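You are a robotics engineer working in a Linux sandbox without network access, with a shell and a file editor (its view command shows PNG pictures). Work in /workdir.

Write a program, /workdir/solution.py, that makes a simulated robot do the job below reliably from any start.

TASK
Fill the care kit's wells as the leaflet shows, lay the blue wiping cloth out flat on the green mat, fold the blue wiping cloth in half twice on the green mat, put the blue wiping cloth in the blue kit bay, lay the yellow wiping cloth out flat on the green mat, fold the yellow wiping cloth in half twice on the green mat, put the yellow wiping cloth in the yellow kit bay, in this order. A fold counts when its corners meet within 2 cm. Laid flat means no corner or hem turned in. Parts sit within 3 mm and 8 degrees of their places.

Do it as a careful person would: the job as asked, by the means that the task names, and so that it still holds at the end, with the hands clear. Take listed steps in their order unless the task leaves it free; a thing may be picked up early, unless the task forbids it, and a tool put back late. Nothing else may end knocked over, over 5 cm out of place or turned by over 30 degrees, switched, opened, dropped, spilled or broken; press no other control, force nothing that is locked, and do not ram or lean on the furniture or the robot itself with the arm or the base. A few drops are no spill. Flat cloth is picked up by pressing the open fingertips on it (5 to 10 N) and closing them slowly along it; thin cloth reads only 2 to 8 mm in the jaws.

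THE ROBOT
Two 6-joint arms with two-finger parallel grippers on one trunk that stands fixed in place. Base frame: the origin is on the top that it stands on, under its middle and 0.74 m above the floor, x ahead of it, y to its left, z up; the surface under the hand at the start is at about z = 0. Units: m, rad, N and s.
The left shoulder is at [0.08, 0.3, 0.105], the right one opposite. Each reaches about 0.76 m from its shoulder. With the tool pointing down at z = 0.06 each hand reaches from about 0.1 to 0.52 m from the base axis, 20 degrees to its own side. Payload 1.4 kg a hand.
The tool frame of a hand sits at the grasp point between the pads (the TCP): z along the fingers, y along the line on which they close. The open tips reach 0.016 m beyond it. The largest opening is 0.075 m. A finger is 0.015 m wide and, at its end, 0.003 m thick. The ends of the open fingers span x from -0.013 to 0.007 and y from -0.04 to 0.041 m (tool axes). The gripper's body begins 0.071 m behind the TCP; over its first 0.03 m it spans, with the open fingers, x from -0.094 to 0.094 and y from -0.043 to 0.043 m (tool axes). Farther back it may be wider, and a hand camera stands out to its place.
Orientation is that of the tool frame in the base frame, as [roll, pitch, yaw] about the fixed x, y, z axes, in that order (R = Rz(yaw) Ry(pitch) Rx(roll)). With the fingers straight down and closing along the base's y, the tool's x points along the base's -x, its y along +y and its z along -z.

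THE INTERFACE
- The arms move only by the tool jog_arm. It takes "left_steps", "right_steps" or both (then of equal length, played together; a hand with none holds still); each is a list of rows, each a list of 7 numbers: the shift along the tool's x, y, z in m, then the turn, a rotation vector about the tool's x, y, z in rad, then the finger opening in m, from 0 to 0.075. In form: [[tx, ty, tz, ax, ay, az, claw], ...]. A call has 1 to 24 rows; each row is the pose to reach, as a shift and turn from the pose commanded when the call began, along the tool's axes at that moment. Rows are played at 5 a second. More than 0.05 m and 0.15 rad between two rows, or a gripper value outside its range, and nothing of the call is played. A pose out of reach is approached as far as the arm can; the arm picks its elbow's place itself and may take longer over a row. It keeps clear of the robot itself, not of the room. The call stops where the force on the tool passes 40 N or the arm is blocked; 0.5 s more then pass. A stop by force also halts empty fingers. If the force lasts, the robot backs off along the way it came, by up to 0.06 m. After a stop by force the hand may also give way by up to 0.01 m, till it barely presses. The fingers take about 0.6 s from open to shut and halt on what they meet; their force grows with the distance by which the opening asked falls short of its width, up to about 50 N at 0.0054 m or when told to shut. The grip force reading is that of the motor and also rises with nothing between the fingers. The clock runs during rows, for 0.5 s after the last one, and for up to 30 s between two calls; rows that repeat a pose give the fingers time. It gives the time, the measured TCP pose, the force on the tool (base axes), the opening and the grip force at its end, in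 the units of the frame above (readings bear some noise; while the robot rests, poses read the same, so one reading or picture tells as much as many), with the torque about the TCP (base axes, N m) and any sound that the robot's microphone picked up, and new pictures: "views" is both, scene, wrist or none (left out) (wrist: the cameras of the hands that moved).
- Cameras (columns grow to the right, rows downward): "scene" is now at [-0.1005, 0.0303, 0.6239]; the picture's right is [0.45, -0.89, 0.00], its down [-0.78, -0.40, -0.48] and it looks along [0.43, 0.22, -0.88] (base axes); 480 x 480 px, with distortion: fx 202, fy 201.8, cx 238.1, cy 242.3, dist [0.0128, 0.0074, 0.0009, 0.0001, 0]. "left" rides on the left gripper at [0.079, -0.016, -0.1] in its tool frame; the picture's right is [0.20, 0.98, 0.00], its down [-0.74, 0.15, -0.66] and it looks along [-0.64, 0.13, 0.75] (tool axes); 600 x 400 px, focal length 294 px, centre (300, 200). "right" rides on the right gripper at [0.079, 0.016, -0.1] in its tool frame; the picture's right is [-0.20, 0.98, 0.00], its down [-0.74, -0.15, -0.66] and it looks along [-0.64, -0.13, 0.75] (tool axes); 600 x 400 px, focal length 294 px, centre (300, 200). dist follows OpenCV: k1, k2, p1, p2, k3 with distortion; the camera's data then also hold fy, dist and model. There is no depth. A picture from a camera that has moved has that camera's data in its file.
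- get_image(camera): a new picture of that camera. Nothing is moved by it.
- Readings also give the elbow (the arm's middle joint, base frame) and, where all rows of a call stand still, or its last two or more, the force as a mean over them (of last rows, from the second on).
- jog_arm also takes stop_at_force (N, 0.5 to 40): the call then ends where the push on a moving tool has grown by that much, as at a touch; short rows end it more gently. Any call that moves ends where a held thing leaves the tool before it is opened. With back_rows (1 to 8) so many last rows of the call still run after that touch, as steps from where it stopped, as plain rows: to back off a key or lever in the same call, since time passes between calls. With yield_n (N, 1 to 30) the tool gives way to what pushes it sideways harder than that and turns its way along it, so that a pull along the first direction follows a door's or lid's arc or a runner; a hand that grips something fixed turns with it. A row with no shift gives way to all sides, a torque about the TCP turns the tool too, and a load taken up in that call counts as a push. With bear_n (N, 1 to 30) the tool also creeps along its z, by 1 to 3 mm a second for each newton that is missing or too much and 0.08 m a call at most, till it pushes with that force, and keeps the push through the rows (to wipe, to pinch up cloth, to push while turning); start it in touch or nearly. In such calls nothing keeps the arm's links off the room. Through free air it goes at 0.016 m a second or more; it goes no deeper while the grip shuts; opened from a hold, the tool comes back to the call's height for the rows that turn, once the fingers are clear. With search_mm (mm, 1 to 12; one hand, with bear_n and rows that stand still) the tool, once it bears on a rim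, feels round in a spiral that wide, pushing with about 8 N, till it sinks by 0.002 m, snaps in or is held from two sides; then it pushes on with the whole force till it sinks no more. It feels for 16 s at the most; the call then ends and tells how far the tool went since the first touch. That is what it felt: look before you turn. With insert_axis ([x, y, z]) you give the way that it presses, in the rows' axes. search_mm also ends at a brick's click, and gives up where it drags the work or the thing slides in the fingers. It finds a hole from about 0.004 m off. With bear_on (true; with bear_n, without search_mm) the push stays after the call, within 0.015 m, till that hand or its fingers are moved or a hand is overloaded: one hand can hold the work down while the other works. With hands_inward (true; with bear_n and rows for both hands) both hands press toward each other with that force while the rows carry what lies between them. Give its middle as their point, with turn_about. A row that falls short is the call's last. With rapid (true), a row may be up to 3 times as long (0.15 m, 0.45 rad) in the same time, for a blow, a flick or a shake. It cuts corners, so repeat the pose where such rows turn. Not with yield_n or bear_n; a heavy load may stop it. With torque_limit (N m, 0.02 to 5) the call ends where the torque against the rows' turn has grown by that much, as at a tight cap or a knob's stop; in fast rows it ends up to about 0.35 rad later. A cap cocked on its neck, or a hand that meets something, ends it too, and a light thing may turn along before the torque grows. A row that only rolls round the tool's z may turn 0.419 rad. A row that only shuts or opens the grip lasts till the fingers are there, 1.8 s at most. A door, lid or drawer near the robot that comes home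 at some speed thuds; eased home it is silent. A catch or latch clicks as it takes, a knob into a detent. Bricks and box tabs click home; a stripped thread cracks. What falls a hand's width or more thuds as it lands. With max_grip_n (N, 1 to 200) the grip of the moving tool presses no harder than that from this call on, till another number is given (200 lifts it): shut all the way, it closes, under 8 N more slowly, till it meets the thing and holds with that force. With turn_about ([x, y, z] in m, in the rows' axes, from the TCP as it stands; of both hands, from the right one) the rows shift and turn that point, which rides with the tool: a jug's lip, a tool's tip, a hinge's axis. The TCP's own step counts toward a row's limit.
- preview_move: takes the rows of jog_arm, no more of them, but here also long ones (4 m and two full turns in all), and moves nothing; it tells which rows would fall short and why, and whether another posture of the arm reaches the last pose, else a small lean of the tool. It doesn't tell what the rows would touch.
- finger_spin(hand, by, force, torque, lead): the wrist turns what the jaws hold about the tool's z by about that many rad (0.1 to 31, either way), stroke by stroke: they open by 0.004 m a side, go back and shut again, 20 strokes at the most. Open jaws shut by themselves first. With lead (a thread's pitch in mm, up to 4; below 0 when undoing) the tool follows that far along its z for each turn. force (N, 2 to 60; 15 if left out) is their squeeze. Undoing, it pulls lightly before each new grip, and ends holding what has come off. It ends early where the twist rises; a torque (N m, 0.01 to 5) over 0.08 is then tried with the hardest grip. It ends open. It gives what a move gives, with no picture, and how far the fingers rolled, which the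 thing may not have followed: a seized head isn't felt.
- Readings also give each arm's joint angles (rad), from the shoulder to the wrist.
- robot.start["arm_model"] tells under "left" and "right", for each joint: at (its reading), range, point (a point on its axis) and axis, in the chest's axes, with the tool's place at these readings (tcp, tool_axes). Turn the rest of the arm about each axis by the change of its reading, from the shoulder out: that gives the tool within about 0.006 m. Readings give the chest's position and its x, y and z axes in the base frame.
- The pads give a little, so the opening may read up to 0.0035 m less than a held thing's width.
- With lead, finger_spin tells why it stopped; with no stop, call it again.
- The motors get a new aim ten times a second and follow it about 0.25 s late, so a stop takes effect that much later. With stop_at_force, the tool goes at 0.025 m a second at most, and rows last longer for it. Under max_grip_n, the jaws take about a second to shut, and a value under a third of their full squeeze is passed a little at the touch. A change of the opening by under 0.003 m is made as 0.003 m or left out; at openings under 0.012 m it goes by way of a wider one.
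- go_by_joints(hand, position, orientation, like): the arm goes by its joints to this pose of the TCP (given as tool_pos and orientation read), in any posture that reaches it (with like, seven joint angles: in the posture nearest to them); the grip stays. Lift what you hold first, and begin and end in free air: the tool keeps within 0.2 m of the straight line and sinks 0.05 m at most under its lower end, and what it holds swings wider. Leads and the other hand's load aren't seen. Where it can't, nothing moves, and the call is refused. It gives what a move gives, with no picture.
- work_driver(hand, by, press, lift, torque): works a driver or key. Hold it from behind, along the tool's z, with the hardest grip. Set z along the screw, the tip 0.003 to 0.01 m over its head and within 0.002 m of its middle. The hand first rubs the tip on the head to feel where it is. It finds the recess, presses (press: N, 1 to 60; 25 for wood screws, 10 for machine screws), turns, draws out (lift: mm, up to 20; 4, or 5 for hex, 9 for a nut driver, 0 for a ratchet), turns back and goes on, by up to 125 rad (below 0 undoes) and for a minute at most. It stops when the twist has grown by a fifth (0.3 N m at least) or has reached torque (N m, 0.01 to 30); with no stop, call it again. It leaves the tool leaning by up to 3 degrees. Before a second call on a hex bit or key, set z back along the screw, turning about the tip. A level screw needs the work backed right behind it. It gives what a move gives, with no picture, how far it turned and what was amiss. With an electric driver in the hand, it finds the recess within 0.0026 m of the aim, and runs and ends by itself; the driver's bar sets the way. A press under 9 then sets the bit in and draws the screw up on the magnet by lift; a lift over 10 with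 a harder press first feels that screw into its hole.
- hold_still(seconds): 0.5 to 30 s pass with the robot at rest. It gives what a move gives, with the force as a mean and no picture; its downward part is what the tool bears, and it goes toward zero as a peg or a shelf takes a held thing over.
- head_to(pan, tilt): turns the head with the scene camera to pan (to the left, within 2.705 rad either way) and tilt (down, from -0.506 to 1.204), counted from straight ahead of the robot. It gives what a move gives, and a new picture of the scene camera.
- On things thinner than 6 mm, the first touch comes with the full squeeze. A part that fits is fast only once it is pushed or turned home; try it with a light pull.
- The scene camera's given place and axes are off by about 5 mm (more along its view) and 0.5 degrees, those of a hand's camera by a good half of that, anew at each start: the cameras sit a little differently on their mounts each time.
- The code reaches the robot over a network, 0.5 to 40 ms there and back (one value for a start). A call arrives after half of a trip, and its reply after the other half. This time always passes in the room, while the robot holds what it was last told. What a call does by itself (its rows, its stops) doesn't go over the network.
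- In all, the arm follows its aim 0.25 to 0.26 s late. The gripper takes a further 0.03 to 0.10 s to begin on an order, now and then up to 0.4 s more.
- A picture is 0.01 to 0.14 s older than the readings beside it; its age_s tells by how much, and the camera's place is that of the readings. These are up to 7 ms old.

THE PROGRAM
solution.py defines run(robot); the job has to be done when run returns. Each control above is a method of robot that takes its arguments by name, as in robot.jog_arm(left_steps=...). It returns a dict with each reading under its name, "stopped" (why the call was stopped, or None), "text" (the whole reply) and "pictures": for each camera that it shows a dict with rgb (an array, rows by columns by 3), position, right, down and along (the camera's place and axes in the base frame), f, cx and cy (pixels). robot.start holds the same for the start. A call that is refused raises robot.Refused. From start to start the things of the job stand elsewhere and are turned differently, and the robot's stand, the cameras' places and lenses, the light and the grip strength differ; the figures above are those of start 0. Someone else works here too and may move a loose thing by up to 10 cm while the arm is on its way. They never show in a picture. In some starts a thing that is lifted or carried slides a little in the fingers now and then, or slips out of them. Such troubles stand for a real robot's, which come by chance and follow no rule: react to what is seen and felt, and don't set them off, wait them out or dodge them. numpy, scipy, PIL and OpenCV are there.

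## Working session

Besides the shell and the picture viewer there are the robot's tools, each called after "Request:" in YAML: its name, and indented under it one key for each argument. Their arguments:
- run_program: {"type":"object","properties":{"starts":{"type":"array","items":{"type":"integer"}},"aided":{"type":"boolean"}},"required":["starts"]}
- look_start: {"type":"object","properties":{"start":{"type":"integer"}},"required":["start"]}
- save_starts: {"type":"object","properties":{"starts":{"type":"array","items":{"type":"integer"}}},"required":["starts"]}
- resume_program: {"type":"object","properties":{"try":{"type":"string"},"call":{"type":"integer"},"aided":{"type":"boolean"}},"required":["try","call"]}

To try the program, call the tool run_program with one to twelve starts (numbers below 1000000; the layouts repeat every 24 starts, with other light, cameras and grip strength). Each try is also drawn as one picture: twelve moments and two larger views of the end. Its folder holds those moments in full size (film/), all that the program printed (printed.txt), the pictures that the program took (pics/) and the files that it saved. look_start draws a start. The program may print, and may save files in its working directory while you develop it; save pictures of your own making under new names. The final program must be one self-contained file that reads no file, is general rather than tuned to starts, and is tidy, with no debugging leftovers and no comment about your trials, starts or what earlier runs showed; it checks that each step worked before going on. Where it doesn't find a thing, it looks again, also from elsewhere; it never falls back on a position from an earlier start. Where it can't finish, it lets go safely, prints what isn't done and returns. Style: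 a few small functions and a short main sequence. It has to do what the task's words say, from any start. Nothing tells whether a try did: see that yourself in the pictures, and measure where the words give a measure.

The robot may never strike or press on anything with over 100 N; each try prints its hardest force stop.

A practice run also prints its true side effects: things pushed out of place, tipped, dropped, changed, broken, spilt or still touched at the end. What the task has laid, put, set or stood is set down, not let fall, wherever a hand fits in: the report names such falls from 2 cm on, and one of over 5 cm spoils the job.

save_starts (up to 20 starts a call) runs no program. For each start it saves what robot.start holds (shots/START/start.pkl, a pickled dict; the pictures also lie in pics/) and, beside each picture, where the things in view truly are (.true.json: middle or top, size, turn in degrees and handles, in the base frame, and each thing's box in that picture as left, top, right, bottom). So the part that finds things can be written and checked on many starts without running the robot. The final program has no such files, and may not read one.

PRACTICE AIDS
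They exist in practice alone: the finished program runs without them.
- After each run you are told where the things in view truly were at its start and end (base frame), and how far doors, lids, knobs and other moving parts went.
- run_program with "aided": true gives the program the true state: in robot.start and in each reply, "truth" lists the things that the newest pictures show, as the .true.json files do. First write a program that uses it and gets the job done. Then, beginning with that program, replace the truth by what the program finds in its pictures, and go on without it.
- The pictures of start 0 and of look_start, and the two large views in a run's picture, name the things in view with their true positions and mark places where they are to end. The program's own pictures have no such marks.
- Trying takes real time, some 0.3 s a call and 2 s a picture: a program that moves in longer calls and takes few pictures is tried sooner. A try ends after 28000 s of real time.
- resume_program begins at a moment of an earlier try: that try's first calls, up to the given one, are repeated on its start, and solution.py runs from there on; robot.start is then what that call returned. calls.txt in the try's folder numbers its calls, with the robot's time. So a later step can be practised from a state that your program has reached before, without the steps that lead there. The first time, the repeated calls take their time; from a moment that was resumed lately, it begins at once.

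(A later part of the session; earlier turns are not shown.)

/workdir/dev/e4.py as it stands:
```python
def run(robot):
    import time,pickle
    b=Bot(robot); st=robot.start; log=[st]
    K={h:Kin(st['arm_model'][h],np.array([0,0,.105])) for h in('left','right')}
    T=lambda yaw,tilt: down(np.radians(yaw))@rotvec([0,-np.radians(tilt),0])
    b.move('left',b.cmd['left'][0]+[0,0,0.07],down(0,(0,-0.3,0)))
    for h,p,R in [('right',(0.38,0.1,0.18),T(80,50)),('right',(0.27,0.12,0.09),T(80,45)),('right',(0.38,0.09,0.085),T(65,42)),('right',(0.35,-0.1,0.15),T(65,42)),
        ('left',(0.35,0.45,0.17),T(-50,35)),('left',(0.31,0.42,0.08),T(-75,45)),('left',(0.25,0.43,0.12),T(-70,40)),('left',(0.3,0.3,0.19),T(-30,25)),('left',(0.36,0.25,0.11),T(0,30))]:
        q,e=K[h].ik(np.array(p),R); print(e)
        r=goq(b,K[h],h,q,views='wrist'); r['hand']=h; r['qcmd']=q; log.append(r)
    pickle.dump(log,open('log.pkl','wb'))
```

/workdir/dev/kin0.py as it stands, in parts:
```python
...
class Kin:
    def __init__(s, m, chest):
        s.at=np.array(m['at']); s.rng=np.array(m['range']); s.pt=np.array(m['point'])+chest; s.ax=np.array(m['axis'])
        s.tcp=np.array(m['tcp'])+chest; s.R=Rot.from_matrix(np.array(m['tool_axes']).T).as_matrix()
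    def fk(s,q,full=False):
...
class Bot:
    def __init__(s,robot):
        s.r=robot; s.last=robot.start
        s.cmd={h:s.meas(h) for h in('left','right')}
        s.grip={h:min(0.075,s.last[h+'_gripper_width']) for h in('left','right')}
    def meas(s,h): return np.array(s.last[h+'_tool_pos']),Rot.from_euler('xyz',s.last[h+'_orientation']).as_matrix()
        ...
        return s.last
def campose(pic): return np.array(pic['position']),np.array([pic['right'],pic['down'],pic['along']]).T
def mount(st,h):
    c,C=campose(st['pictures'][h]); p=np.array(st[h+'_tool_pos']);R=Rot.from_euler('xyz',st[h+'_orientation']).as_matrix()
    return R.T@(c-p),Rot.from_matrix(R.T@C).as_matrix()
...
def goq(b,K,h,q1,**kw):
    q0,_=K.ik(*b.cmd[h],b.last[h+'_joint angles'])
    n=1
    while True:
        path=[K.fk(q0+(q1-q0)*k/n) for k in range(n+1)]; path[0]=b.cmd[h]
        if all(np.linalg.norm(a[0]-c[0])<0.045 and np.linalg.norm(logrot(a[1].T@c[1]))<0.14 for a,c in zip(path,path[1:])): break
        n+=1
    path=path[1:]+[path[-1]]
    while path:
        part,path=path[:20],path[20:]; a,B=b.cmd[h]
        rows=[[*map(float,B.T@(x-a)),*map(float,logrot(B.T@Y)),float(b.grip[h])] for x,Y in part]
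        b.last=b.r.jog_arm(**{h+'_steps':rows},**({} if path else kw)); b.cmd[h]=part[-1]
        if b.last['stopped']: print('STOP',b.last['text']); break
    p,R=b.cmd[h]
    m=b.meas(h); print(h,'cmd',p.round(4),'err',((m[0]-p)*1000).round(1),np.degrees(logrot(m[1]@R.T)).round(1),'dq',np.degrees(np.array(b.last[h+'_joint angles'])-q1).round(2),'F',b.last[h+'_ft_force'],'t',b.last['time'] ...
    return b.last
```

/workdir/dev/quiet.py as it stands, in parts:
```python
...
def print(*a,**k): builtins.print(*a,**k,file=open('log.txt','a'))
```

View /workdir/tmp/a.png

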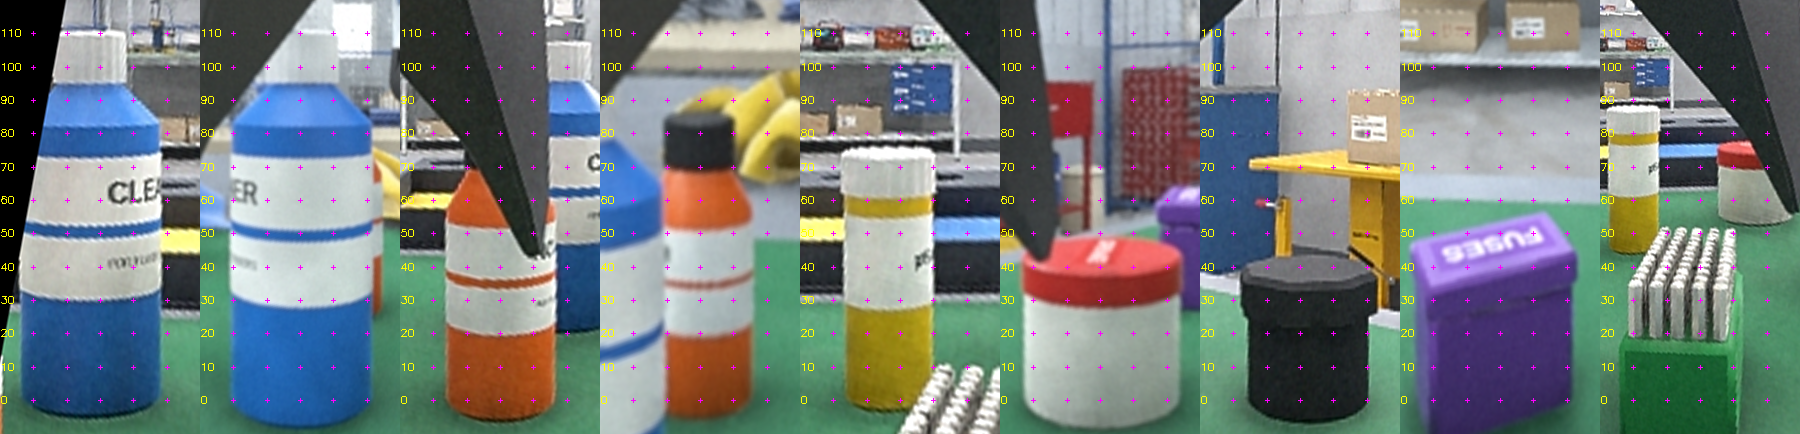

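```bash
cd /workdir
mkdir -p src; cat > src/core.py <<'EOF'
"""Fills the care kit's wells, then spreads, folds and stows the two wiping cloths."""
import itertools
from collections import namedtuple

import cv2
import numpy as np
from scipy import ndimage
from scipy.spatial.transform import Rotation

UP = np.array([0.0, 0.0, 1.0])
OPEN = 0.075
TIP = np.array([-0.003, 0.0, 0.016])
MAT_HALF, MAT_TOP = 0.185, 0.002

# The tray's frame lies midway between its bays: x towards the blue bay, y towards the wells.
TRAY_BOX, TRAY_TOP, TRAY_FLOOR = (-0.196, 0.196, -0.0985, 0.1825), 0.024, 0.0045
BAY_HALF, PAD_HALF, WELL_ROW, WELL_PLAY = 0.095, 0.091, 0.142, 0.0008
GREY, HIDDEN, BLACK, WHITE, RED, ORANGE, YELLOW, GREEN, DEEP_GREEN, BLUE, PURPLE = range(11)
BAY_X = {BLUE: 0.097, YELLOW: -0.097}

# The parts in the leaflet's order. A band is (foot, top, half length, half width, colour).
Part = namedtuple("Part", "name well_x round grip_z bands")
PARTS = (
    Part("cleaner bottle", -0.1627, True, 0.058, ((0, .033, .021, .021, BLUE), (.033, .074, .021, .021, WHITE),
                                                  (.074, .082, .021, .021, BLUE), (.094, .110, .011, .011, WHITE))),
    Part("defoamer bottle", -0.1038, True, 0.040, ((0, .023, .016, .016, ORANGE), (.023, .054, .016, .016, WHITE),
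                                                   (.054, .061, .016, .016, ORANGE), (.070, .085, .010, .010, BLACK))),
    Part("test strip tube", -0.0528, True, 0.050, ((0, .029, .013, .013, YELLOW), (.029, .056, .013, .013, WHITE),
                                                   (.056, .062, .013, .013, YELLOW), (.062, .074, .014, .014, WHITE))),
    Part("grease pot", 0.0063, True, 0.026, ((0, .033, .023, .023, WHITE), (.033, .044, .024, .024, RED))),
    Part("drain stopper", 0.0712, True, 0.025, ((0, .027, .018, .018, BLACK), (.027, .040, .0203, .0203, BLACK))),
    Part("fuse case", 0.1242, False, 0.028, ((0, .036, .022, .011, PURPLE), (.036, .046, .023, .012, PURPLE))),
    Part("hand brush", 0.1722, False, 0.029, ((0, .028, .028, .015, DEEP_GREEN), (.028, .044, .025, .012, WHITE))),
)


class Trouble(Exception):
    """A step did not come out as it should."""


# ---------------------------------------------------------------- geometry

def frame(shift=(0, 0, 0), turn=(0, 0, 0)):
    """Homogeneous transforms from shifts and rotation vectors; both may be stacks."""
    shift, turn = np.broadcast_arrays(np.asarray(shift, float), np.asarray(turn, float))
    out = np.zeros(shift.shape[:-1] + (4, 4))
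    out[..., :3, :3] = Rotation.from_rotvec(turn.reshape(-1, 3).copy()).as_matrix().reshape(turn.shape + (3,))
    out[..., :3, 3], out[..., 3, 3] = shift, 1
    return out


def level(x, y, yaw=0.0, z=0.0):
    return frame((x, y, z), (0, 0, yaw))


def apply(pose, points):
    return np.asarray(points) @ np.swapaxes(pose[..., :3, :3], -1, -2) + (
        pose[..., :3, 3] if np.ndim(points) == 1 else pose[..., None, :3, 3])


def turn_of(pose):
    return Rotation.from_matrix(pose[..., :3, :3]).as_rotvec()


def raised(pose, by):
    return frame(UP * by) @ pose


def heading(vector):
    return np.arctan2(vector[..., 1], vector[..., 0])


def ahead(yaw):
    return np.stack([np.cos(yaw), np.sin(yaw), np.zeros_like(yaw)], -1)


def wrap(angle, period=2 * np.pi):
    return (angle + period / 2) % period - period / 2


def norm(vector):
    return np.linalg.norm(vector, axis=-1)


def unit(vector):
    return vector / (norm(vector)[..., None] + 1e-12)


def hand_pose(tip, yaw, tilt):
    """The tool with its fingertips at `tip`, its camera facing `yaw` and its fingers leaning that way by `tilt`."""
    yaw, tilt = np.asarray(yaw, float)[..., None], np.asarray(tilt, float)[..., None]
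    return frame(tip, yaw * UP) @ frame(turn=(np.pi - tilt) * [0, 1, 0]) @ frame(-TIP)


def between(first, last, count):
    """`count` poses on the straight way from `first` (left out) to `last`."""
    share = np.arange(1, count + 1)[:, None] / count
    step = np.linalg.inv(first) @ last
    return first @ frame(share * step[:3, 3], share * turn_of(step))


# ---------------------------------------------------------------- arms

class Arm:
    """One arm's kinematics, as read and as corrected by the errors that the pictures reveal."""
    JOINTS = [0, 1, 3, 4, 5, 6]
    # Joint zeros, sag, backlash, the base's place and the camera's mount.
    ERROR_SPREAD = np.r_[.008, .012, .015, .03, .03, .03, [.015] * 3, [.05] * 3, [.002] * 6,
                         [.003] * 3, .006, .015, .004, [.003] * 3, [.005] * 3]

    def __init__(self, side, start, errors):
        self.side, self.errors = side, errors
        model, chest = start["arm_model"][side], np.array(start["chest position"])
        self.at, self.limits, self.axes = (np.array(model[key])[self.JOINTS] for key in ("at", "range", "axis"))
        self.points = np.array(model["point"])[self.JOINTS] + chest
        self.tool = frame(model["tcp"] + chest, Rotation.from_matrix(np.transpose(model["tool_axes"])).as_rotvec())
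        self.base = self.points[0] * [1, 1, 0]
        self.straighten()
        self.read(start)
        self.mount = np.linalg.inv(self.chain(self.q)[-1] @ self.tool) @ camera_pose(start["pictures"][side])
        self.command, self.goal, self.grip = self.q, self.q, OPEN

    def straighten(self):
        """Restates the model with the arm pointing ahead and the wrist in its plane, as `inverse` needs it."""
        straight = np.r_[0, self.at[1:4], self.limits[4].mean(), 0]
        links = self.chain(straight)
        self.points = np.array([apply(link, point) for link, point in zip(links, self.points)])
        self.axes = np.array([link[:3, :3] @ axis for link, axis in zip(links, self.axes)])
        self.at, self.tool = straight, links[-1] @ self.tool
        self.wrist = self.points[5] + self.axes[5] * ((self.points[4] - self.points[5]) @ self.axes[5])

    def read(self, reply):
        self.q = np.array(reply[self.side + "_joint angles"])[self.JOINTS]
        self.width = reply[self.side + "_gripper_width"]

    def chain(self, q):
        turns = frame(self.points, (q - self.at)[..., None] * self.axes) @ frame(-self.points)
        return list(itertools.accumulate(np.moveaxis(turns, -3, 0), np.matmul))

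    def inverse(self, pose):
        """Joint angles for poses as read; NaN where the arm is too short."""
        wrist = apply(pose @ np.linalg.inv(self.tool), self.wrist) - self.base
        swing = heading(wrist)
        rest = (np.linalg.inv(frame(turn=swing[..., None] * UP) @ self.tool) @ pose)[..., :3, :3]
        pitch = np.arctan2(rest[..., 0, 2], rest[..., 2, 2])
        yaw, roll = np.arcsin(-rest[..., 1, 2].clip(-1, 1)), np.arctan2(rest[..., 1, 0], rest[..., 1, 1])
        knots = (np.vstack([self.points[1:4], self.wrist]) - self.base) @ [1, 0, 1j]
        upper, fore, hand = np.diff(knots)
        span = norm(wrist[..., :2]) + 1j * wrist[..., 2] - hand * np.exp(-1j * pitch) - knots[0]
        with np.errstate(invalid="ignore"):
            bend = np.arccos((abs(upper) ** 2 + abs(span) ** 2 - abs(fore) ** 2) / (2 * abs(upper) * abs(span)))
            elbow = abs(upper) * np.exp(1j * (np.angle(span) + bend))
            first, second = np.angle(upper / elbow), np.angle(fore / (span - elbow))
        signs = np.sign([self.axes[0, 2], 1, 1, 1, self.axes[4] @ self.tool[:3, 0], self.axes[5] @ self.tool[:3, 2]])
        return self.at + signs * np.stack([swing, first, second - first, pitch - second, yaw, roll], -1)

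    def true_pose(self, q, errors=None, lag=0.0):
        zero, sag, backlash, base, _ = np.split(self.errors if errors is None else errors, 5, -1)
        links = self.chain(q)
        weight = apply(links[-1], self.wrist + 0.06 * self.tool[:3, 2])
        lever = np.stack([np.cross(weight - apply(link, point), link[..., :3, :3] @ axis)[..., 2]
                          for link, point, axis in zip(links, self.points, self.axes)], -1)
        bent = self.chain(q + zero + sag * lever + backlash * np.tanh(lag / 0.002))[-1] @ self.tool
        return frame(self.base + base[..., :3], base[..., 3:]) @ frame(-self.base) @ bent

    def camera(self, errors):
        mount = frame(errors[..., 24:27], errors[..., 27:30])
        return self.true_pose(self.q, errors, self.command - self.q) @ self.mount @ mount

    @property
    def pose(self):
        """Where the tool truly is."""
        return self.true_pose(self.q, lag=self.command - self.q)

    @property
    def aim(self):
        """Where the tool was last sent."""
        return self.true_pose(self.goal)

    def solve(self, pose):
        """Joint angles that truly bring the tool to these poses."""
        q = self.inverse(pose)
        for _ in range(3):
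            near = np.where(np.isnan(q), self.at, q)
            q = self.inverse(self.chain(near)[-1] @ self.tool @ np.linalg.inv(self.true_pose(near)) @ pose)
        return q

    def room(self, pose):
        """How far (rad) the joints stay from their ends at these poses; below zero where they are out of reach."""
        q = self.solve(pose)
        return np.nan_to_num(np.minimum(q - self.limits[:, 0] - [0, 0, .2, 0, .2, 0],
                                        self.limits[:, 1] - q - [0, 0, .2, 0, .2, 0]).min(-1), nan=-9.0)

    def leaned(self, pose, room=0.04):
        """The pose, with the fingers leaning outward about their tips as far as the joints need."""
        tip = apply(pose, TIP)
        leans = np.radians(np.arange(0, 100, 1.0))[:, None] * unit(np.cross(tip - self.base, UP))
        options = frame(tip, leans) @ frame(-tip) @ pose
        fits = self.room(options) > room
        if not fits.any():
            raise Trouble(f"the {self.side} hand does not reach {tip.round(2)}")
        return options[fits.argmax()]

    def rows(self, path, grips):
        steps = np.linalg.inv(self.chain(self.command)[-1] @ self.tool) @ self.chain(path)[-1] @ self.tool
        return np.c_[steps[:, :3, 3], turn_of(steps), np.clip(grips, 0, OPEN)].tolist()


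# ---------------------------------------------------------------- pictures

def camera_pose(picture):
    axes = np.transpose([picture["right"], picture["down"], picture["along"]])
    return frame(picture["position"], Rotation.from_matrix(axes).as_rotvec())


def colour_labels(rgb):
    hue, saturation, value = cv2.split(cv2.cvtColor(rgb / np.float32(255), cv2.COLOR_RGB2HSV))
    by_hue = np.array([RED, ORANGE, YELLOW, GREEN, BLUE, PURPLE, RED], np.uint8)
    labels = by_hue[np.digitize(hue, [9, 33, 75, 180, 238, 310])]
    plain = (saturation < np.where(labels == BLUE, 0.42, 0.3)) | (saturation * value < np.where(labels == BLUE, .13, .08))
    labels[plain] = np.array([BLACK, GREY, WHITE], np.uint8)[np.digitize(value[plain], [0.33, 0.45])]
    if (labels == GREEN).sum() > 2000:
        labels[(labels == GREEN) & (saturation > np.percentile(saturation[labels == GREEN], 30) + 0.15)] = DEEP_GREEN
    return labels


def finger_corners(width, side):
    """The corners of one finger in the tool's frame."""
    ends = (((-0.008, 0.002), 0.003, 0.016), ((-0.075, 0.010), 0.026, -0.062), ((-0.09, 0.008), 0.022, -0.085))
    return np.array([(x, side * (width / 2 + y), z) for xs, thick, z in ends for x in xs for y in (0, thick)])


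class View:
    """A picture with its colours labelled and its camera's true pose."""

    def __init__(self, picture, arm=None):
        self.focal = np.array([picture["f"], picture.get("fy", picture["f"])])
        self.centre = np.array([picture["cx"], picture["cy"]]) - 0.5
        self.pose, rgb = camera_pose(picture), np.ascontiguousarray(picture["rgb"])
        if "dist" in picture:
            matrix = np.vstack([np.c_[np.diag(self.focal), self.centre], [0, 0, 1]])
            rgb = cv2.undistort(rgb, matrix, np.array(picture["dist"], float))
        self.rgb = cv2.GaussianBlur(rgb.astype(np.float32), (0, 0), 0.7)
        self.labels = colour_labels(self.rgb)
        if arm:
            self.hide_hand(self.pose @ np.linalg.inv(arm.mount @ frame(arm.errors[24:27], arm.errors[27:])), arm.width)

    def hide_hand(self, tool, width):
        near = np.zeros(self.labels.shape, np.uint8)
        near[int(0.8 * len(near)):] = 1
        for side in (-1, 1):
            outline = self.project(apply(tool, finger_corners(width, side)))
            cv2.fillConvexPoly(near, cv2.convexHull(outline.astype(np.int32)), 1)
        dark = np.isin(self.labels, (BLACK, GREY)) & (cv2.dilate(near, np.ones((21, 21))) > 0)
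        self.labels[dark | (cv2.erode(near, np.ones((13, 13))) > 0)] = HIDDEN

    @property
    def eye(self):
        return self.pose[:3, 3]

    def project(self, points, pose=None):
        local = apply(np.linalg.inv(self.pose if pose is None else pose), points)
        return (local[..., :2] / np.maximum(local[..., 2:], 1e-4) * self.focal + self.centre).clip(-9999, 9999)

    def ground(self, pixels, height):
        """Where the rays through these pixels meet the level `height`."""
        flat = (np.asarray(pixels, float) - self.centre) / self.focal
        rays = np.concatenate([flat, np.ones_like(flat[..., :1])], -1) @ self.pose[:3, :3].T
        return self.eye + rays * (height - self.eye[2]) / np.minimum(rays[..., 2:], -1e-3)

    def label_at(self, pixels):
        column, row = np.moveaxis(np.rint(pixels).astype(int), -1, 0)
        rows, columns = self.labels.shape
        inside = (column >= 0) & (column < columns) & (row >= 0) & (row < rows)
        return np.where(inside, self.labels[row.clip(0, rows - 1), column.clip(0, columns - 1)], HIDDEN)

    def edges(self, points, tangents, outward, colours, reach):
        """Seeks each model point's edge within `reach` pixels. GREY stands for an edge that is darker inside.

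        Gives which edges were found, their pixels and their normals."""
        pixels = self.project(points)
        normals = unit((self.project(points + 1e-4 * tangents) - pixels) @ [[0, 1], [-1, 0]])
        normals *= np.sign(((self.project(points + 1e-4 * outward) - pixels) * normals).sum(1))[:, None]
        offsets = np.arange(-np.ceil(reach) - 3, np.ceil(reach) + 3.1, 0.5)
        track = (pixels[:, None] + normals[:, None] * offsets[:, None]).astype(np.float32)
        rgb, labels = cv2.remap(self.rgb, track, None, cv2.INTER_LINEAR), self.label_at(track)
        change, inner, outer, own = rgb[:, 7:-5] - rgb[:, 5:-7], labels[:, :-12], labels[:, 12:], colours[:, None]
        strength = np.where(own == GREY, change.mean(2), np.abs(change) @ [0.3, 0.5, 0.2])
        fits = np.where(own == GREY, np.isin(inner, (BLACK, GREY)) & (outer <= WHITE), (inner == own) & (outer != own))
        fits &= (outer != HIDDEN) & (strength > 4) & (strength >= ndimage.maximum_filter1d(strength, 3))
        best = np.where(fits, strength, 0)[:, 1:-1].argmax(1) + 1
        every = np.arange(len(points))
        before, peak, after = (strength[every, best + k] for k in (-1, 0, 1))
        offset = offsets[best + 6] + 0.25 * (before - after) / np.minimum(before - 2 * peak + after, -1e-6)
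        found = fits[every, best]
        return found, (pixels + normals * offset[:, None])[found], normals[found]


def robust_step(slopes, misses, stiffness, drift, reach):
    """A change of parameters that removes the pixel misses, held back by a prior and deaf to outliers."""
    step = np.zeros(len(drift))
    for scale in reach * np.array([1, 0.5, 0.25, 0.15, 0.15]):
        weights = 1 / (1 + ((misses + slopes @ step) / scale) ** 2) ** 2 / max(1, reach / 4) ** 2
        certainty = stiffness + slopes.T @ (slopes * weights[:, None])
        step = -np.linalg.solve(certainty, slopes.T @ (weights * misses) + stiffness @ drift)
    return step, certainty


def box_outline(left, right, near, far, count):
    """Points on a rectangle's sides, clear of its corners, and their outward directions."""
    outward = np.repeat(ahead(np.arange(4) * np.pi / 2).round(), count, 0)
    square = outward + np.cross(UP, outward) * np.tile(np.linspace(-0.85, 0.85, count), 4)[:, None]
    return square * [(right - left) / 2, (far - near) / 2, 0] + [(left + right) / 2, (near + far) / 2, 0], outward


def mat_edges(eye):
    points, outward = box_outline(-MAT_HALF, MAT_HALF, -MAT_HALF, MAT_HALF, 40)
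    points[:, 2] = np.where(((eye - points) * outward).sum(1) < 0, MAT_TOP, 0)
    return points, outward, np.full(len(points), GREEN)


def tray_edges(eye):
    points, outward = box_outline(*TRAY_BOX, 30)
    points[:, 2] = np.where(((eye - points) * outward).sum(1) < 0, TRAY_TOP, 0)
    edges = [(points, outward, GREY)]
    for colour, x in BAY_X.items():
        points, outward = box_outline(x - PAD_HALF, x + PAD_HALF, -PAD_HALF, PAD_HALF, 16)
        seen = ((eye - points) * outward).sum(1) < 0.1 * eye[2]
        edges.append((points[seen] + UP * TRAY_FLOOR, outward[seen], colour))
    for part in PARTS:
        along, across = np.add(part.bands[0][2:4], WELL_PLAY)
        ring = ahead(np.arange(20) * np.pi / 10)
        points, outward = (ring * along, ring) if part.round else box_outline(-across, across, -along, along, 5)
        edges.append((points + [part.well_x, WELL_ROW, TRAY_TOP], outward, GREY))
    points, outward, colours = zip(*edges)
    return np.vstack(points), np.vstack(outward), np.repeat(colours, [len(group) for group in points])


# ---------------------------------------------------------------- the robot at its table

class Rig:
    """Moves the arms and takes pictures. Each picture of the mat or the tray refines one joint estimate of
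    their places and of the arms' and cameras' errors."""
    LEFT, RIGHT, SCENE, MAT, TRAY, SHOT = (slice(a, b) for a, b in itertools.pairwise((0, 30, 60, 66, 69, 72, 78)))
    SPREAD = np.r_[Arm.ERROR_SPREAD, Arm.ERROR_SPREAD, .006, .006, .012, [.01] * 3, [.02, .02, .06] * 2,
                   [.0007] * 3, [.003] * 3]

    def __init__(self, robot):
        self.robot = robot
        self.state, self.doubt = np.zeros(len(self.SPREAD)), np.diag(self.SPREAD ** 2)
        self.left = Arm("left", robot.start, self.state[self.LEFT])
        self.right = Arm("right", robot.start, self.state[self.RIGHT])
        self.arms = (self.left, self.right)

    @property
    def mat(self):
        return level(*self.state[self.MAT])

    @property
    def tray(self):
        return level(*self.state[self.TRAY])

    def snap(self, arm=None):
        name = arm.side if arm else "scene"
        return View(self.robot.get_image(camera=name)["pictures"][name], arm)

    def look(self, arm=None):
        return self.register(self.snap(arm), arm)

    def register(self, view, arm):
        """Fits the edges of the mat and the tray to the view, and gives it back with its true pose."""
        given = view.pose

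        def camera(state):
            scene, shot = state[..., self.SCENE], state[..., self.SHOT]
            pose = (arm.camera(state[..., self.LEFT if arm is self.left else self.RIGHT]) if arm
                    else given @ frame(scene[..., :3], scene[..., 3:]))
            return pose @ frame(shot[..., :3], shot[..., 3:])

        self.state[self.SHOT] = self.doubt[self.SHOT] = self.doubt[:, self.SHOT] = 0
        self.doubt[self.SHOT, self.SHOT] = np.diag(self.SPREAD[self.SHOT] ** 2)
        prior, stiffness = self.state.copy(), np.linalg.inv(self.doubt)
        for reach in (32, 16, 8, 4, 3, 2.5):
            states = self.state + 1e-6 * np.eye(len(prior) + 1, len(prior), -1)
            cameras = camera(states)
            view.pose = cameras[0]
            misses = np.hstack([self.edge_misses(view, cameras, states[:, part], model, reach)
                                for part, model in ((self.MAT, mat_edges), (self.TRAY, tray_edges))])
            slopes = (misses[1:] - misses[0]).T / 1e-6
            expected = np.sqrt(((slopes @ self.doubt) * slopes).sum(1))
            likely = np.abs(misses[0] - slopes @ (self.state - prior)) < 3.5 * expected + 1
            step, certainty = robust_step(slopes[likely], misses[0, likely], stiffness, self.state - prior, reach)
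            self.state += step
        self.doubt, view.pose = np.linalg.inv(certainty), camera(self.state)
        return view

    @staticmethod
    def edge_misses(view, cameras, places, model, reach):
        places = frame(places * [1, 1, 0], places * UP)
        local, outward, colours = model(apply(np.linalg.inv(places[0]), view.eye))
        if reach > 8:
            local, outward, colours = (values[colours != GREY] for values in (local, outward, colours))
        outward = outward @ places[0, :3, :3].T
        found, pixels, normals = view.edges(apply(places[0], local), np.cross(UP, outward), outward, colours, reach)
        return ((view.project(apply(places, local[found]), cameras) - pixels) * normals).sum(-1)

    def jog(self, **arguments):
        reply = self.robot.jog_arm(**arguments)
        for arm in self.arms:
            arm.read(reply)
        return reply

    def play(self, paths, grips=None, trimmed=False, **options):
        """Plays joint paths, one for each arm that moves. `trimmed` keeps the correction that `settle` found."""
        count = len(next(iter(paths.values())))
        grips = {arm: np.broadcast_to((grips or {}).get(arm, arm.grip), count) for arm in paths}
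        trims = {arm: (arm.command - arm.goal) * trimmed for arm in paths}
        if any(np.isnan(path).any() for path in paths.values()):
            raise Trouble("a move leads out of reach")
        paths = {arm: np.clip(path, *(arm.limits + [0.005, -0.005]).T) for arm, path in paths.items()}
        for chunk in np.array_split(np.arange(count), -(-count // 24)):
            rows = {arm.side + "_steps": arm.rows(path[chunk] + trims[arm], grips[arm][chunk])
                    for arm, path in paths.items()}
            stopped = self.jog(**rows, **options)["stopped"]
            for arm, path in paths.items():
                arm.goal, arm.grip = arm.q if stopped else path[chunk[-1]], grips[arm][chunk[-1]]
                arm.command = arm.q if stopped else arm.goal + trims[arm]
            if stopped:
                raise Trouble(stopped)

    def move(self, ways, speed=0.15, grips=None, rest=0, **options):
        """Takes each arm in straight lines through its list of poses, the arms keeping time with each other."""
        ways = {arm: np.array([arm.aim, *poses]) for arm, poses in ways.items()}
        steps = np.array([np.linalg.inv(way[:-1]) @ way[1:] for way in ways.values()])
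        turns = norm(turn_of(steps.reshape(-1, 4, 4))).reshape(len(ways), -1)
        counts = np.ceil(np.maximum(norm(steps[..., :3, 3]) * 5 / speed, turns / 0.12).max(0) + 1e-6).astype(int)
        paths = {arm: arm.solve(np.concatenate([*map(between, way, way[1:], counts), *[way[-1:]] * rest]))
                 for arm, way in ways.items()}
        self.play(paths, grips, **options)

    def swing(self, poses, grips=None):
        """Takes each arm to its pose by turning the joints evenly; for free air."""
        goals = {arm: arm.solve(pose) for arm, pose in poses.items()}
        if any(np.isnan(goal).any() for goal in goals.values()):
            raise Trouble("a pose is out of reach")
        count = 1
        for arm, goal in goals.items():
            way = arm.chain(np.linspace(arm.command, goal, 21))[-1] @ arm.tool
            steps = np.linalg.inv(way[:-1]) @ way[1:]
            count = max(count, 20 * norm(steps[:, :3, 3]).max() / 0.047, 20 * norm(turn_of(steps)).max() / 0.14)
        shares = np.r_[np.linspace(0, 1, int(count) + 2)[1:], 1][:, None]
        self.play({arm: arm.command + shares * (goal - arm.command) for arm, goal in goals.items()}, grips)

    def set_grip(self, arm, widths, **options):
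        self.play({arm: np.tile(arm.goal, (len(widths), 1))}, {arm: widths}, trimmed=True, **options)

    def settle(self, arm, pose, within=0.0006):
        """Works the joints' friction and the load's sag off, until the fingertips are at the pose."""
        goal = arm.solve(pose)
        for _ in range(6):
            if norm(apply(arm.pose, TIP * 2) - apply(pose, TIP * 2)) < within:
                break
            self.play({arm: (arm.command + np.clip(goal - arm.q, -0.03, 0.03))[None]})
        arm.goal = goal

    def viewpoint(self, arm, eye, target):
        """A pose that shows `target` in the free part of the hand's picture, from `eye` or a little lower."""
        for drop in np.arange(0, 0.15, 0.02):
            place = np.asarray(eye) - UP * drop
            sight = unit(np.asarray(target) - place)
            facing = Rotation.align_vectors([sight], [[0, -0.22, 1]])[0].as_rotvec()
            rolls = np.linspace(0, 2 * np.pi, 72, endpoint=False)[:, None] * sight
            poses = frame(place, rolls) @ frame(turn=facing) @ np.linalg.inv(arm.mount)
            poses = poses[arm.room(poses) > 0.04]
            if len(poses):
                return poses[np.abs(arm.solve(poses) - arm.goal).max(1).argmin()]
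        raise Trouble(f"the {arm.side} camera cannot look at {np.round(target, 2)}")

    def look_from(self, arm, eye, target):
        self.swing({arm: self.viewpoint(arm, eye, target)})
        return self.look(arm)


def patches(view, colour, height):
    """The patches of one colour on the table, seen at that height, as (area, points), the largest first."""
    step = 0.004
    grid = np.stack(np.meshgrid(np.arange(0, 0.65, step), np.arange(-0.5, 0.95, step), [height]), -1)[:, :, 0]
    marks, count = ndimage.label(ndimage.binary_opening(view.label_at(view.project(grid)) == colour))
    found = [grid[marks == mark] for mark in range(1, count + 1)]
    return sorted(((len(points) * step ** 2, points) for points in found), key=lambda patch: -patch[0])


def find_square(view, colour, side, fill):
    """The middle and the turn of a square patch of that colour and size, or None."""
    for area, points in patches(view, colour, MAT_TOP):
        middle, sides, angle = cv2.minAreaRect(points[:, :2].astype(np.float32))
        if np.abs(np.divide(sides, side) - 1).max() < 0.17 and area > fill * np.prod(sides):
            return np.r_[middle, wrap(np.radians(angle), np.pi / 2)]
    return None


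def find_mat_and_tray(rig):
    """Finds both in the scene camera's picture, with the left arm turned out of its way."""
    rig.robot.head_to(pan=0.35, tilt=1.0)
    rig.move({arm: [arm.leaned(raised(arm.aim, 0.1))] for arm in rig.arms})
    squares = {}
    for swing in (-0.8, -1.1, 0.0, 0.9):
        rig.swing({rig.left: hand_pose(rig.left.base + 0.3 * ahead(swing) + 0.22 * UP, swing, 0.5)})
        view = rig.snap()
        for colour, side, fill in ((GREEN, 2 * MAT_HALF, 0.6), (BLUE, 2 * PAD_HALF, 0.7), (YELLOW, 2 * PAD_HALF, 0.7)):
            square = find_square(view, colour, side, fill)
            if square is not None:
                squares[colour] = square
        if len(squares) == 3 and abs(norm((squares[BLUE] - squares[YELLOW])[:2]) - 2 * BAY_X[BLUE]) < 0.03:
            rig.state[rig.MAT] = squares[GREEN]
            rig.state[rig.TRAY] = *(squares[BLUE] + squares[YELLOW])[:2] / 2, heading(squares[BLUE] - squares[YELLOW])
            return rig.register(view, None)
    raise Trouble("the mat and the tray were not found")
EOF
cat > /tmp/t.py <<'EOF'
import sys,time; sys.path.insert(0,'src')
from core import *
import pickle
np.set_printoptions(suppress=True,linewidth=200)
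G,D=pickle.load(open('tmp/cal.pkl','rb'))
for s in (0,13):
    log=pickle.load(open(f'runs/005_start{s}/log.pkl','rb'))
    class R: start=log[0]
    rig=Rig(R); rig.state[rig.MAT]=.34,.245,.01; rig.state[rig.TRAY]=.32,.565,-.02
    rig.register(View(log[0]['pictures']['scene']),None); print(rig.state[66:72].round(4))
    for d in D:
        if d[0]!=s: continue
        r=d[1]; a=getattr(rig,r['hand']); a.read(r); a.command=r['qcmd'][a.JOINTS]; t=time.time()
        pre=a.camera(a.errors); W0=level(.335,.25)@np.linalg.inv(rig.mat)
        v=rig.register(View(r['pictures'][a.side],a),a); W=level(.335,.25)@np.linalg.inv(rig.mat); P=[0,0,.16]
        tr=d[2]+d[3]@P
        if s==0: print(a.side[0],'pre',((apply(W0@pre,P)-tr)*1000).round(1),'post',((apply(W@v.pose,P)-tr)*1000).round(1),round(time.time()-t,2),np.abs(a.solve(a.true_pose(a.q))-a.q).max().round(5))
    print((W@rig.tray)[:3,3],rig.state[66:72].round(4),(rig.left.errors*1000).round())
EOF
python3 /tmp/t.py
```

```text
[0.3349 0.2497 0.0077 0.3132 0.5569 0.0089]
l pre [ 0.5 -1.7  1.5] post [-0.5  0.2 -0.1] 0.04 0.00039
l pre [-1.7  0.4 -1.3] post [-0.3  0.5 -0.1] 0.03 0.00026
l pre [ 7.8 -4.4 -6.9] post [ 5.9 -6.6 -7.2] 0.03 0.00023
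l pre [ 2.8  4.5 -1.3] post [ 0.8 -0.3  0.2] 0.03 0.00022
l pre [0.1 1.5 1.1] post [ 0.2  0.2 -0.2] 0.04 0.0002
l pre [ 0.7  1.2 -1.8] post [1.3 0.4 0.5] 0.03 0.0003
l pre [-0.6  2.4  0.4] post [ 0.6 -0.1  0. ] 0.04 0.00028
l pre [ 2.9 -1.4  2. ] post [ 0.9 -0.7  0.5] 0.03 0.00019
l pre [-0.8 -0.6  0.9] post [-0.1  0.2  0.2] 0.03 0.00015
l pre [-1.3 -0.1  1.8] post [0.1 0.1 0.9] 0.03 0.00014
l pre [-0.8  0.6  0.5] post [-0.1  0.5  0.2] 0.03 0.00016
l pre [0.8 0.6 0.6] post [-0.1  0.5  0.2] 0.03 0.00015
l pre [ 0.6 -0.1 -0.4] post [-0.1  0.5  0.1] 0.03 0.00015
l pre [-0.1  1.3  1.6] post [-0.2  0.4  0.3] 0.03 0.00015
l pre [0.4 0.6 1.6] post [0.1 0.  0.6] 0.04 0.00016
l pre [ 0.6 -0.4 -0.1] post [0.3 0.2 0.4] 0.03 0.00028
l pre [ -0.2 -11.8   2.7] post [ -0.8 -11.8   1.3] 0.03 0.00022
l pre [-0.6  0.3 -0.3] post [-0.   0.3 -0. ] 0.04 0.00019
l pre [0.8 0.8 0.9] post [0.3 0.4 0. ] 0.03 0.0002
r pre [ 1.6 -3.6  1.5] post [ 0.1 -0.1  0.2] 0.03 0.00013
r pre [-0.5 -2.5 -0.7] post [-0.4  0.  -1. ] 0.04 5e-05
r pre [ 1.6 -0.1 -0.9] post [ 1.1  0.4 -1.2] 0.03 7e-05
r pre [-1.8  0.3  0.9] post [ 0.3 -0.1  0.1] 0.04 4e-05
r pre [ 1.  -0.2  1.8] post [0.4 0.  0.7] 0.03 0.00012
[0.31508318 0.55567045 0.        ] [0.3331 0.2518 0.0099 0.3102 0.5573 0.011 ] [ 5.  1. -5. 15. 40. 42.  0. 20.  7. 53. 32.  0. -2. -0.  1. -0. -0. -1.  1. -1. -2. -4. -7. -1. -3.  0. -5. -4. -2. -2.]
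[0.3387 0.2528 0.0006 0.3199 0.559  0.0028]
[0.31520871 0.55582421 0.        ] [ 0.3331  0.247  -0.0068  0.3154  0.553  -0.0056] [  5.  10.  -4.  -1.  -7. -19.   0.  16.   1.  40.  32.  -0.  -2.  -0.  -0.  -0.  -0.  -1.  -1.  -1.  -3.  -1. -19.  -1.   1.  -0.  -1.   4.   1.   1.]
```

```bash
cd /workdir; cat > dev/viz.py <<'EOF'
import numpy as np, cv2
PAL=np.array([[110,110,110],[70,0,50],[0,0,0],[235,235,235],[255,0,0],[255,140,0],[255,240,0],[90,200,120],[0,90,0],[40,100,255],[160,0,255]],np.uint8)
def grid(ims,cols,path='/workdir/tmp/a.png',scale=1):
    ims=[cv2.resize(np.asarray(i).clip(0,255).astype(np.uint8),None,fx=scale,fy=scale,interpolation=cv2.INTER_AREA if scale<1 else cv2.INTER_CUBIC) for i in ims]
    h=max(i.shape[0] for i in ims);w=max(i.shape[1] for i in ims); cols=min(cols,len(ims))
    M=np.zeros((h*-(-len(ims)//cols),w*cols,3),np.uint8)
    for k,i in enumerate(ims): M[h*(k//cols):h*(k//cols)+i.shape[0],w*(k%cols):w*(k%cols)+i.shape[1]]=i
    cv2.imwrite(path,M[...,::-1])
EOF
cat > /tmp/t.py <<'EOF'
import sys,time; sys.path[:0]=['src','dev']
from core import *
from viz import *
import pickle
ims=[]
for s in (1,2,3,7,11,13,15,16,19):
    st=pickle.load(open(f'shots/{s}/start.pkl','rb')); a=Arm('left',st,np.zeros(30)); v=View(st['pictures']['left'],a); ims+=[v.rgb,PAL[v.labels]]
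for f,k in (('005_start2',2),('005_start13',3),('005_start2',13),('006_start8',6),('006_start8',2),('005_start13',21)):
    log=pickle.load(open(f'runs/{f}/log.pkl','rb')); h=log[k]['hand']; a=Arm(h,log[0],np.zeros(30)); v=View(log[k]['pictures'][h],a); ims+=[v.rgb,PAL[v.labels]]
grid(ims,6,scale=.5)
EOF
python3 /tmp/t.py
```

```text
(no output)
```

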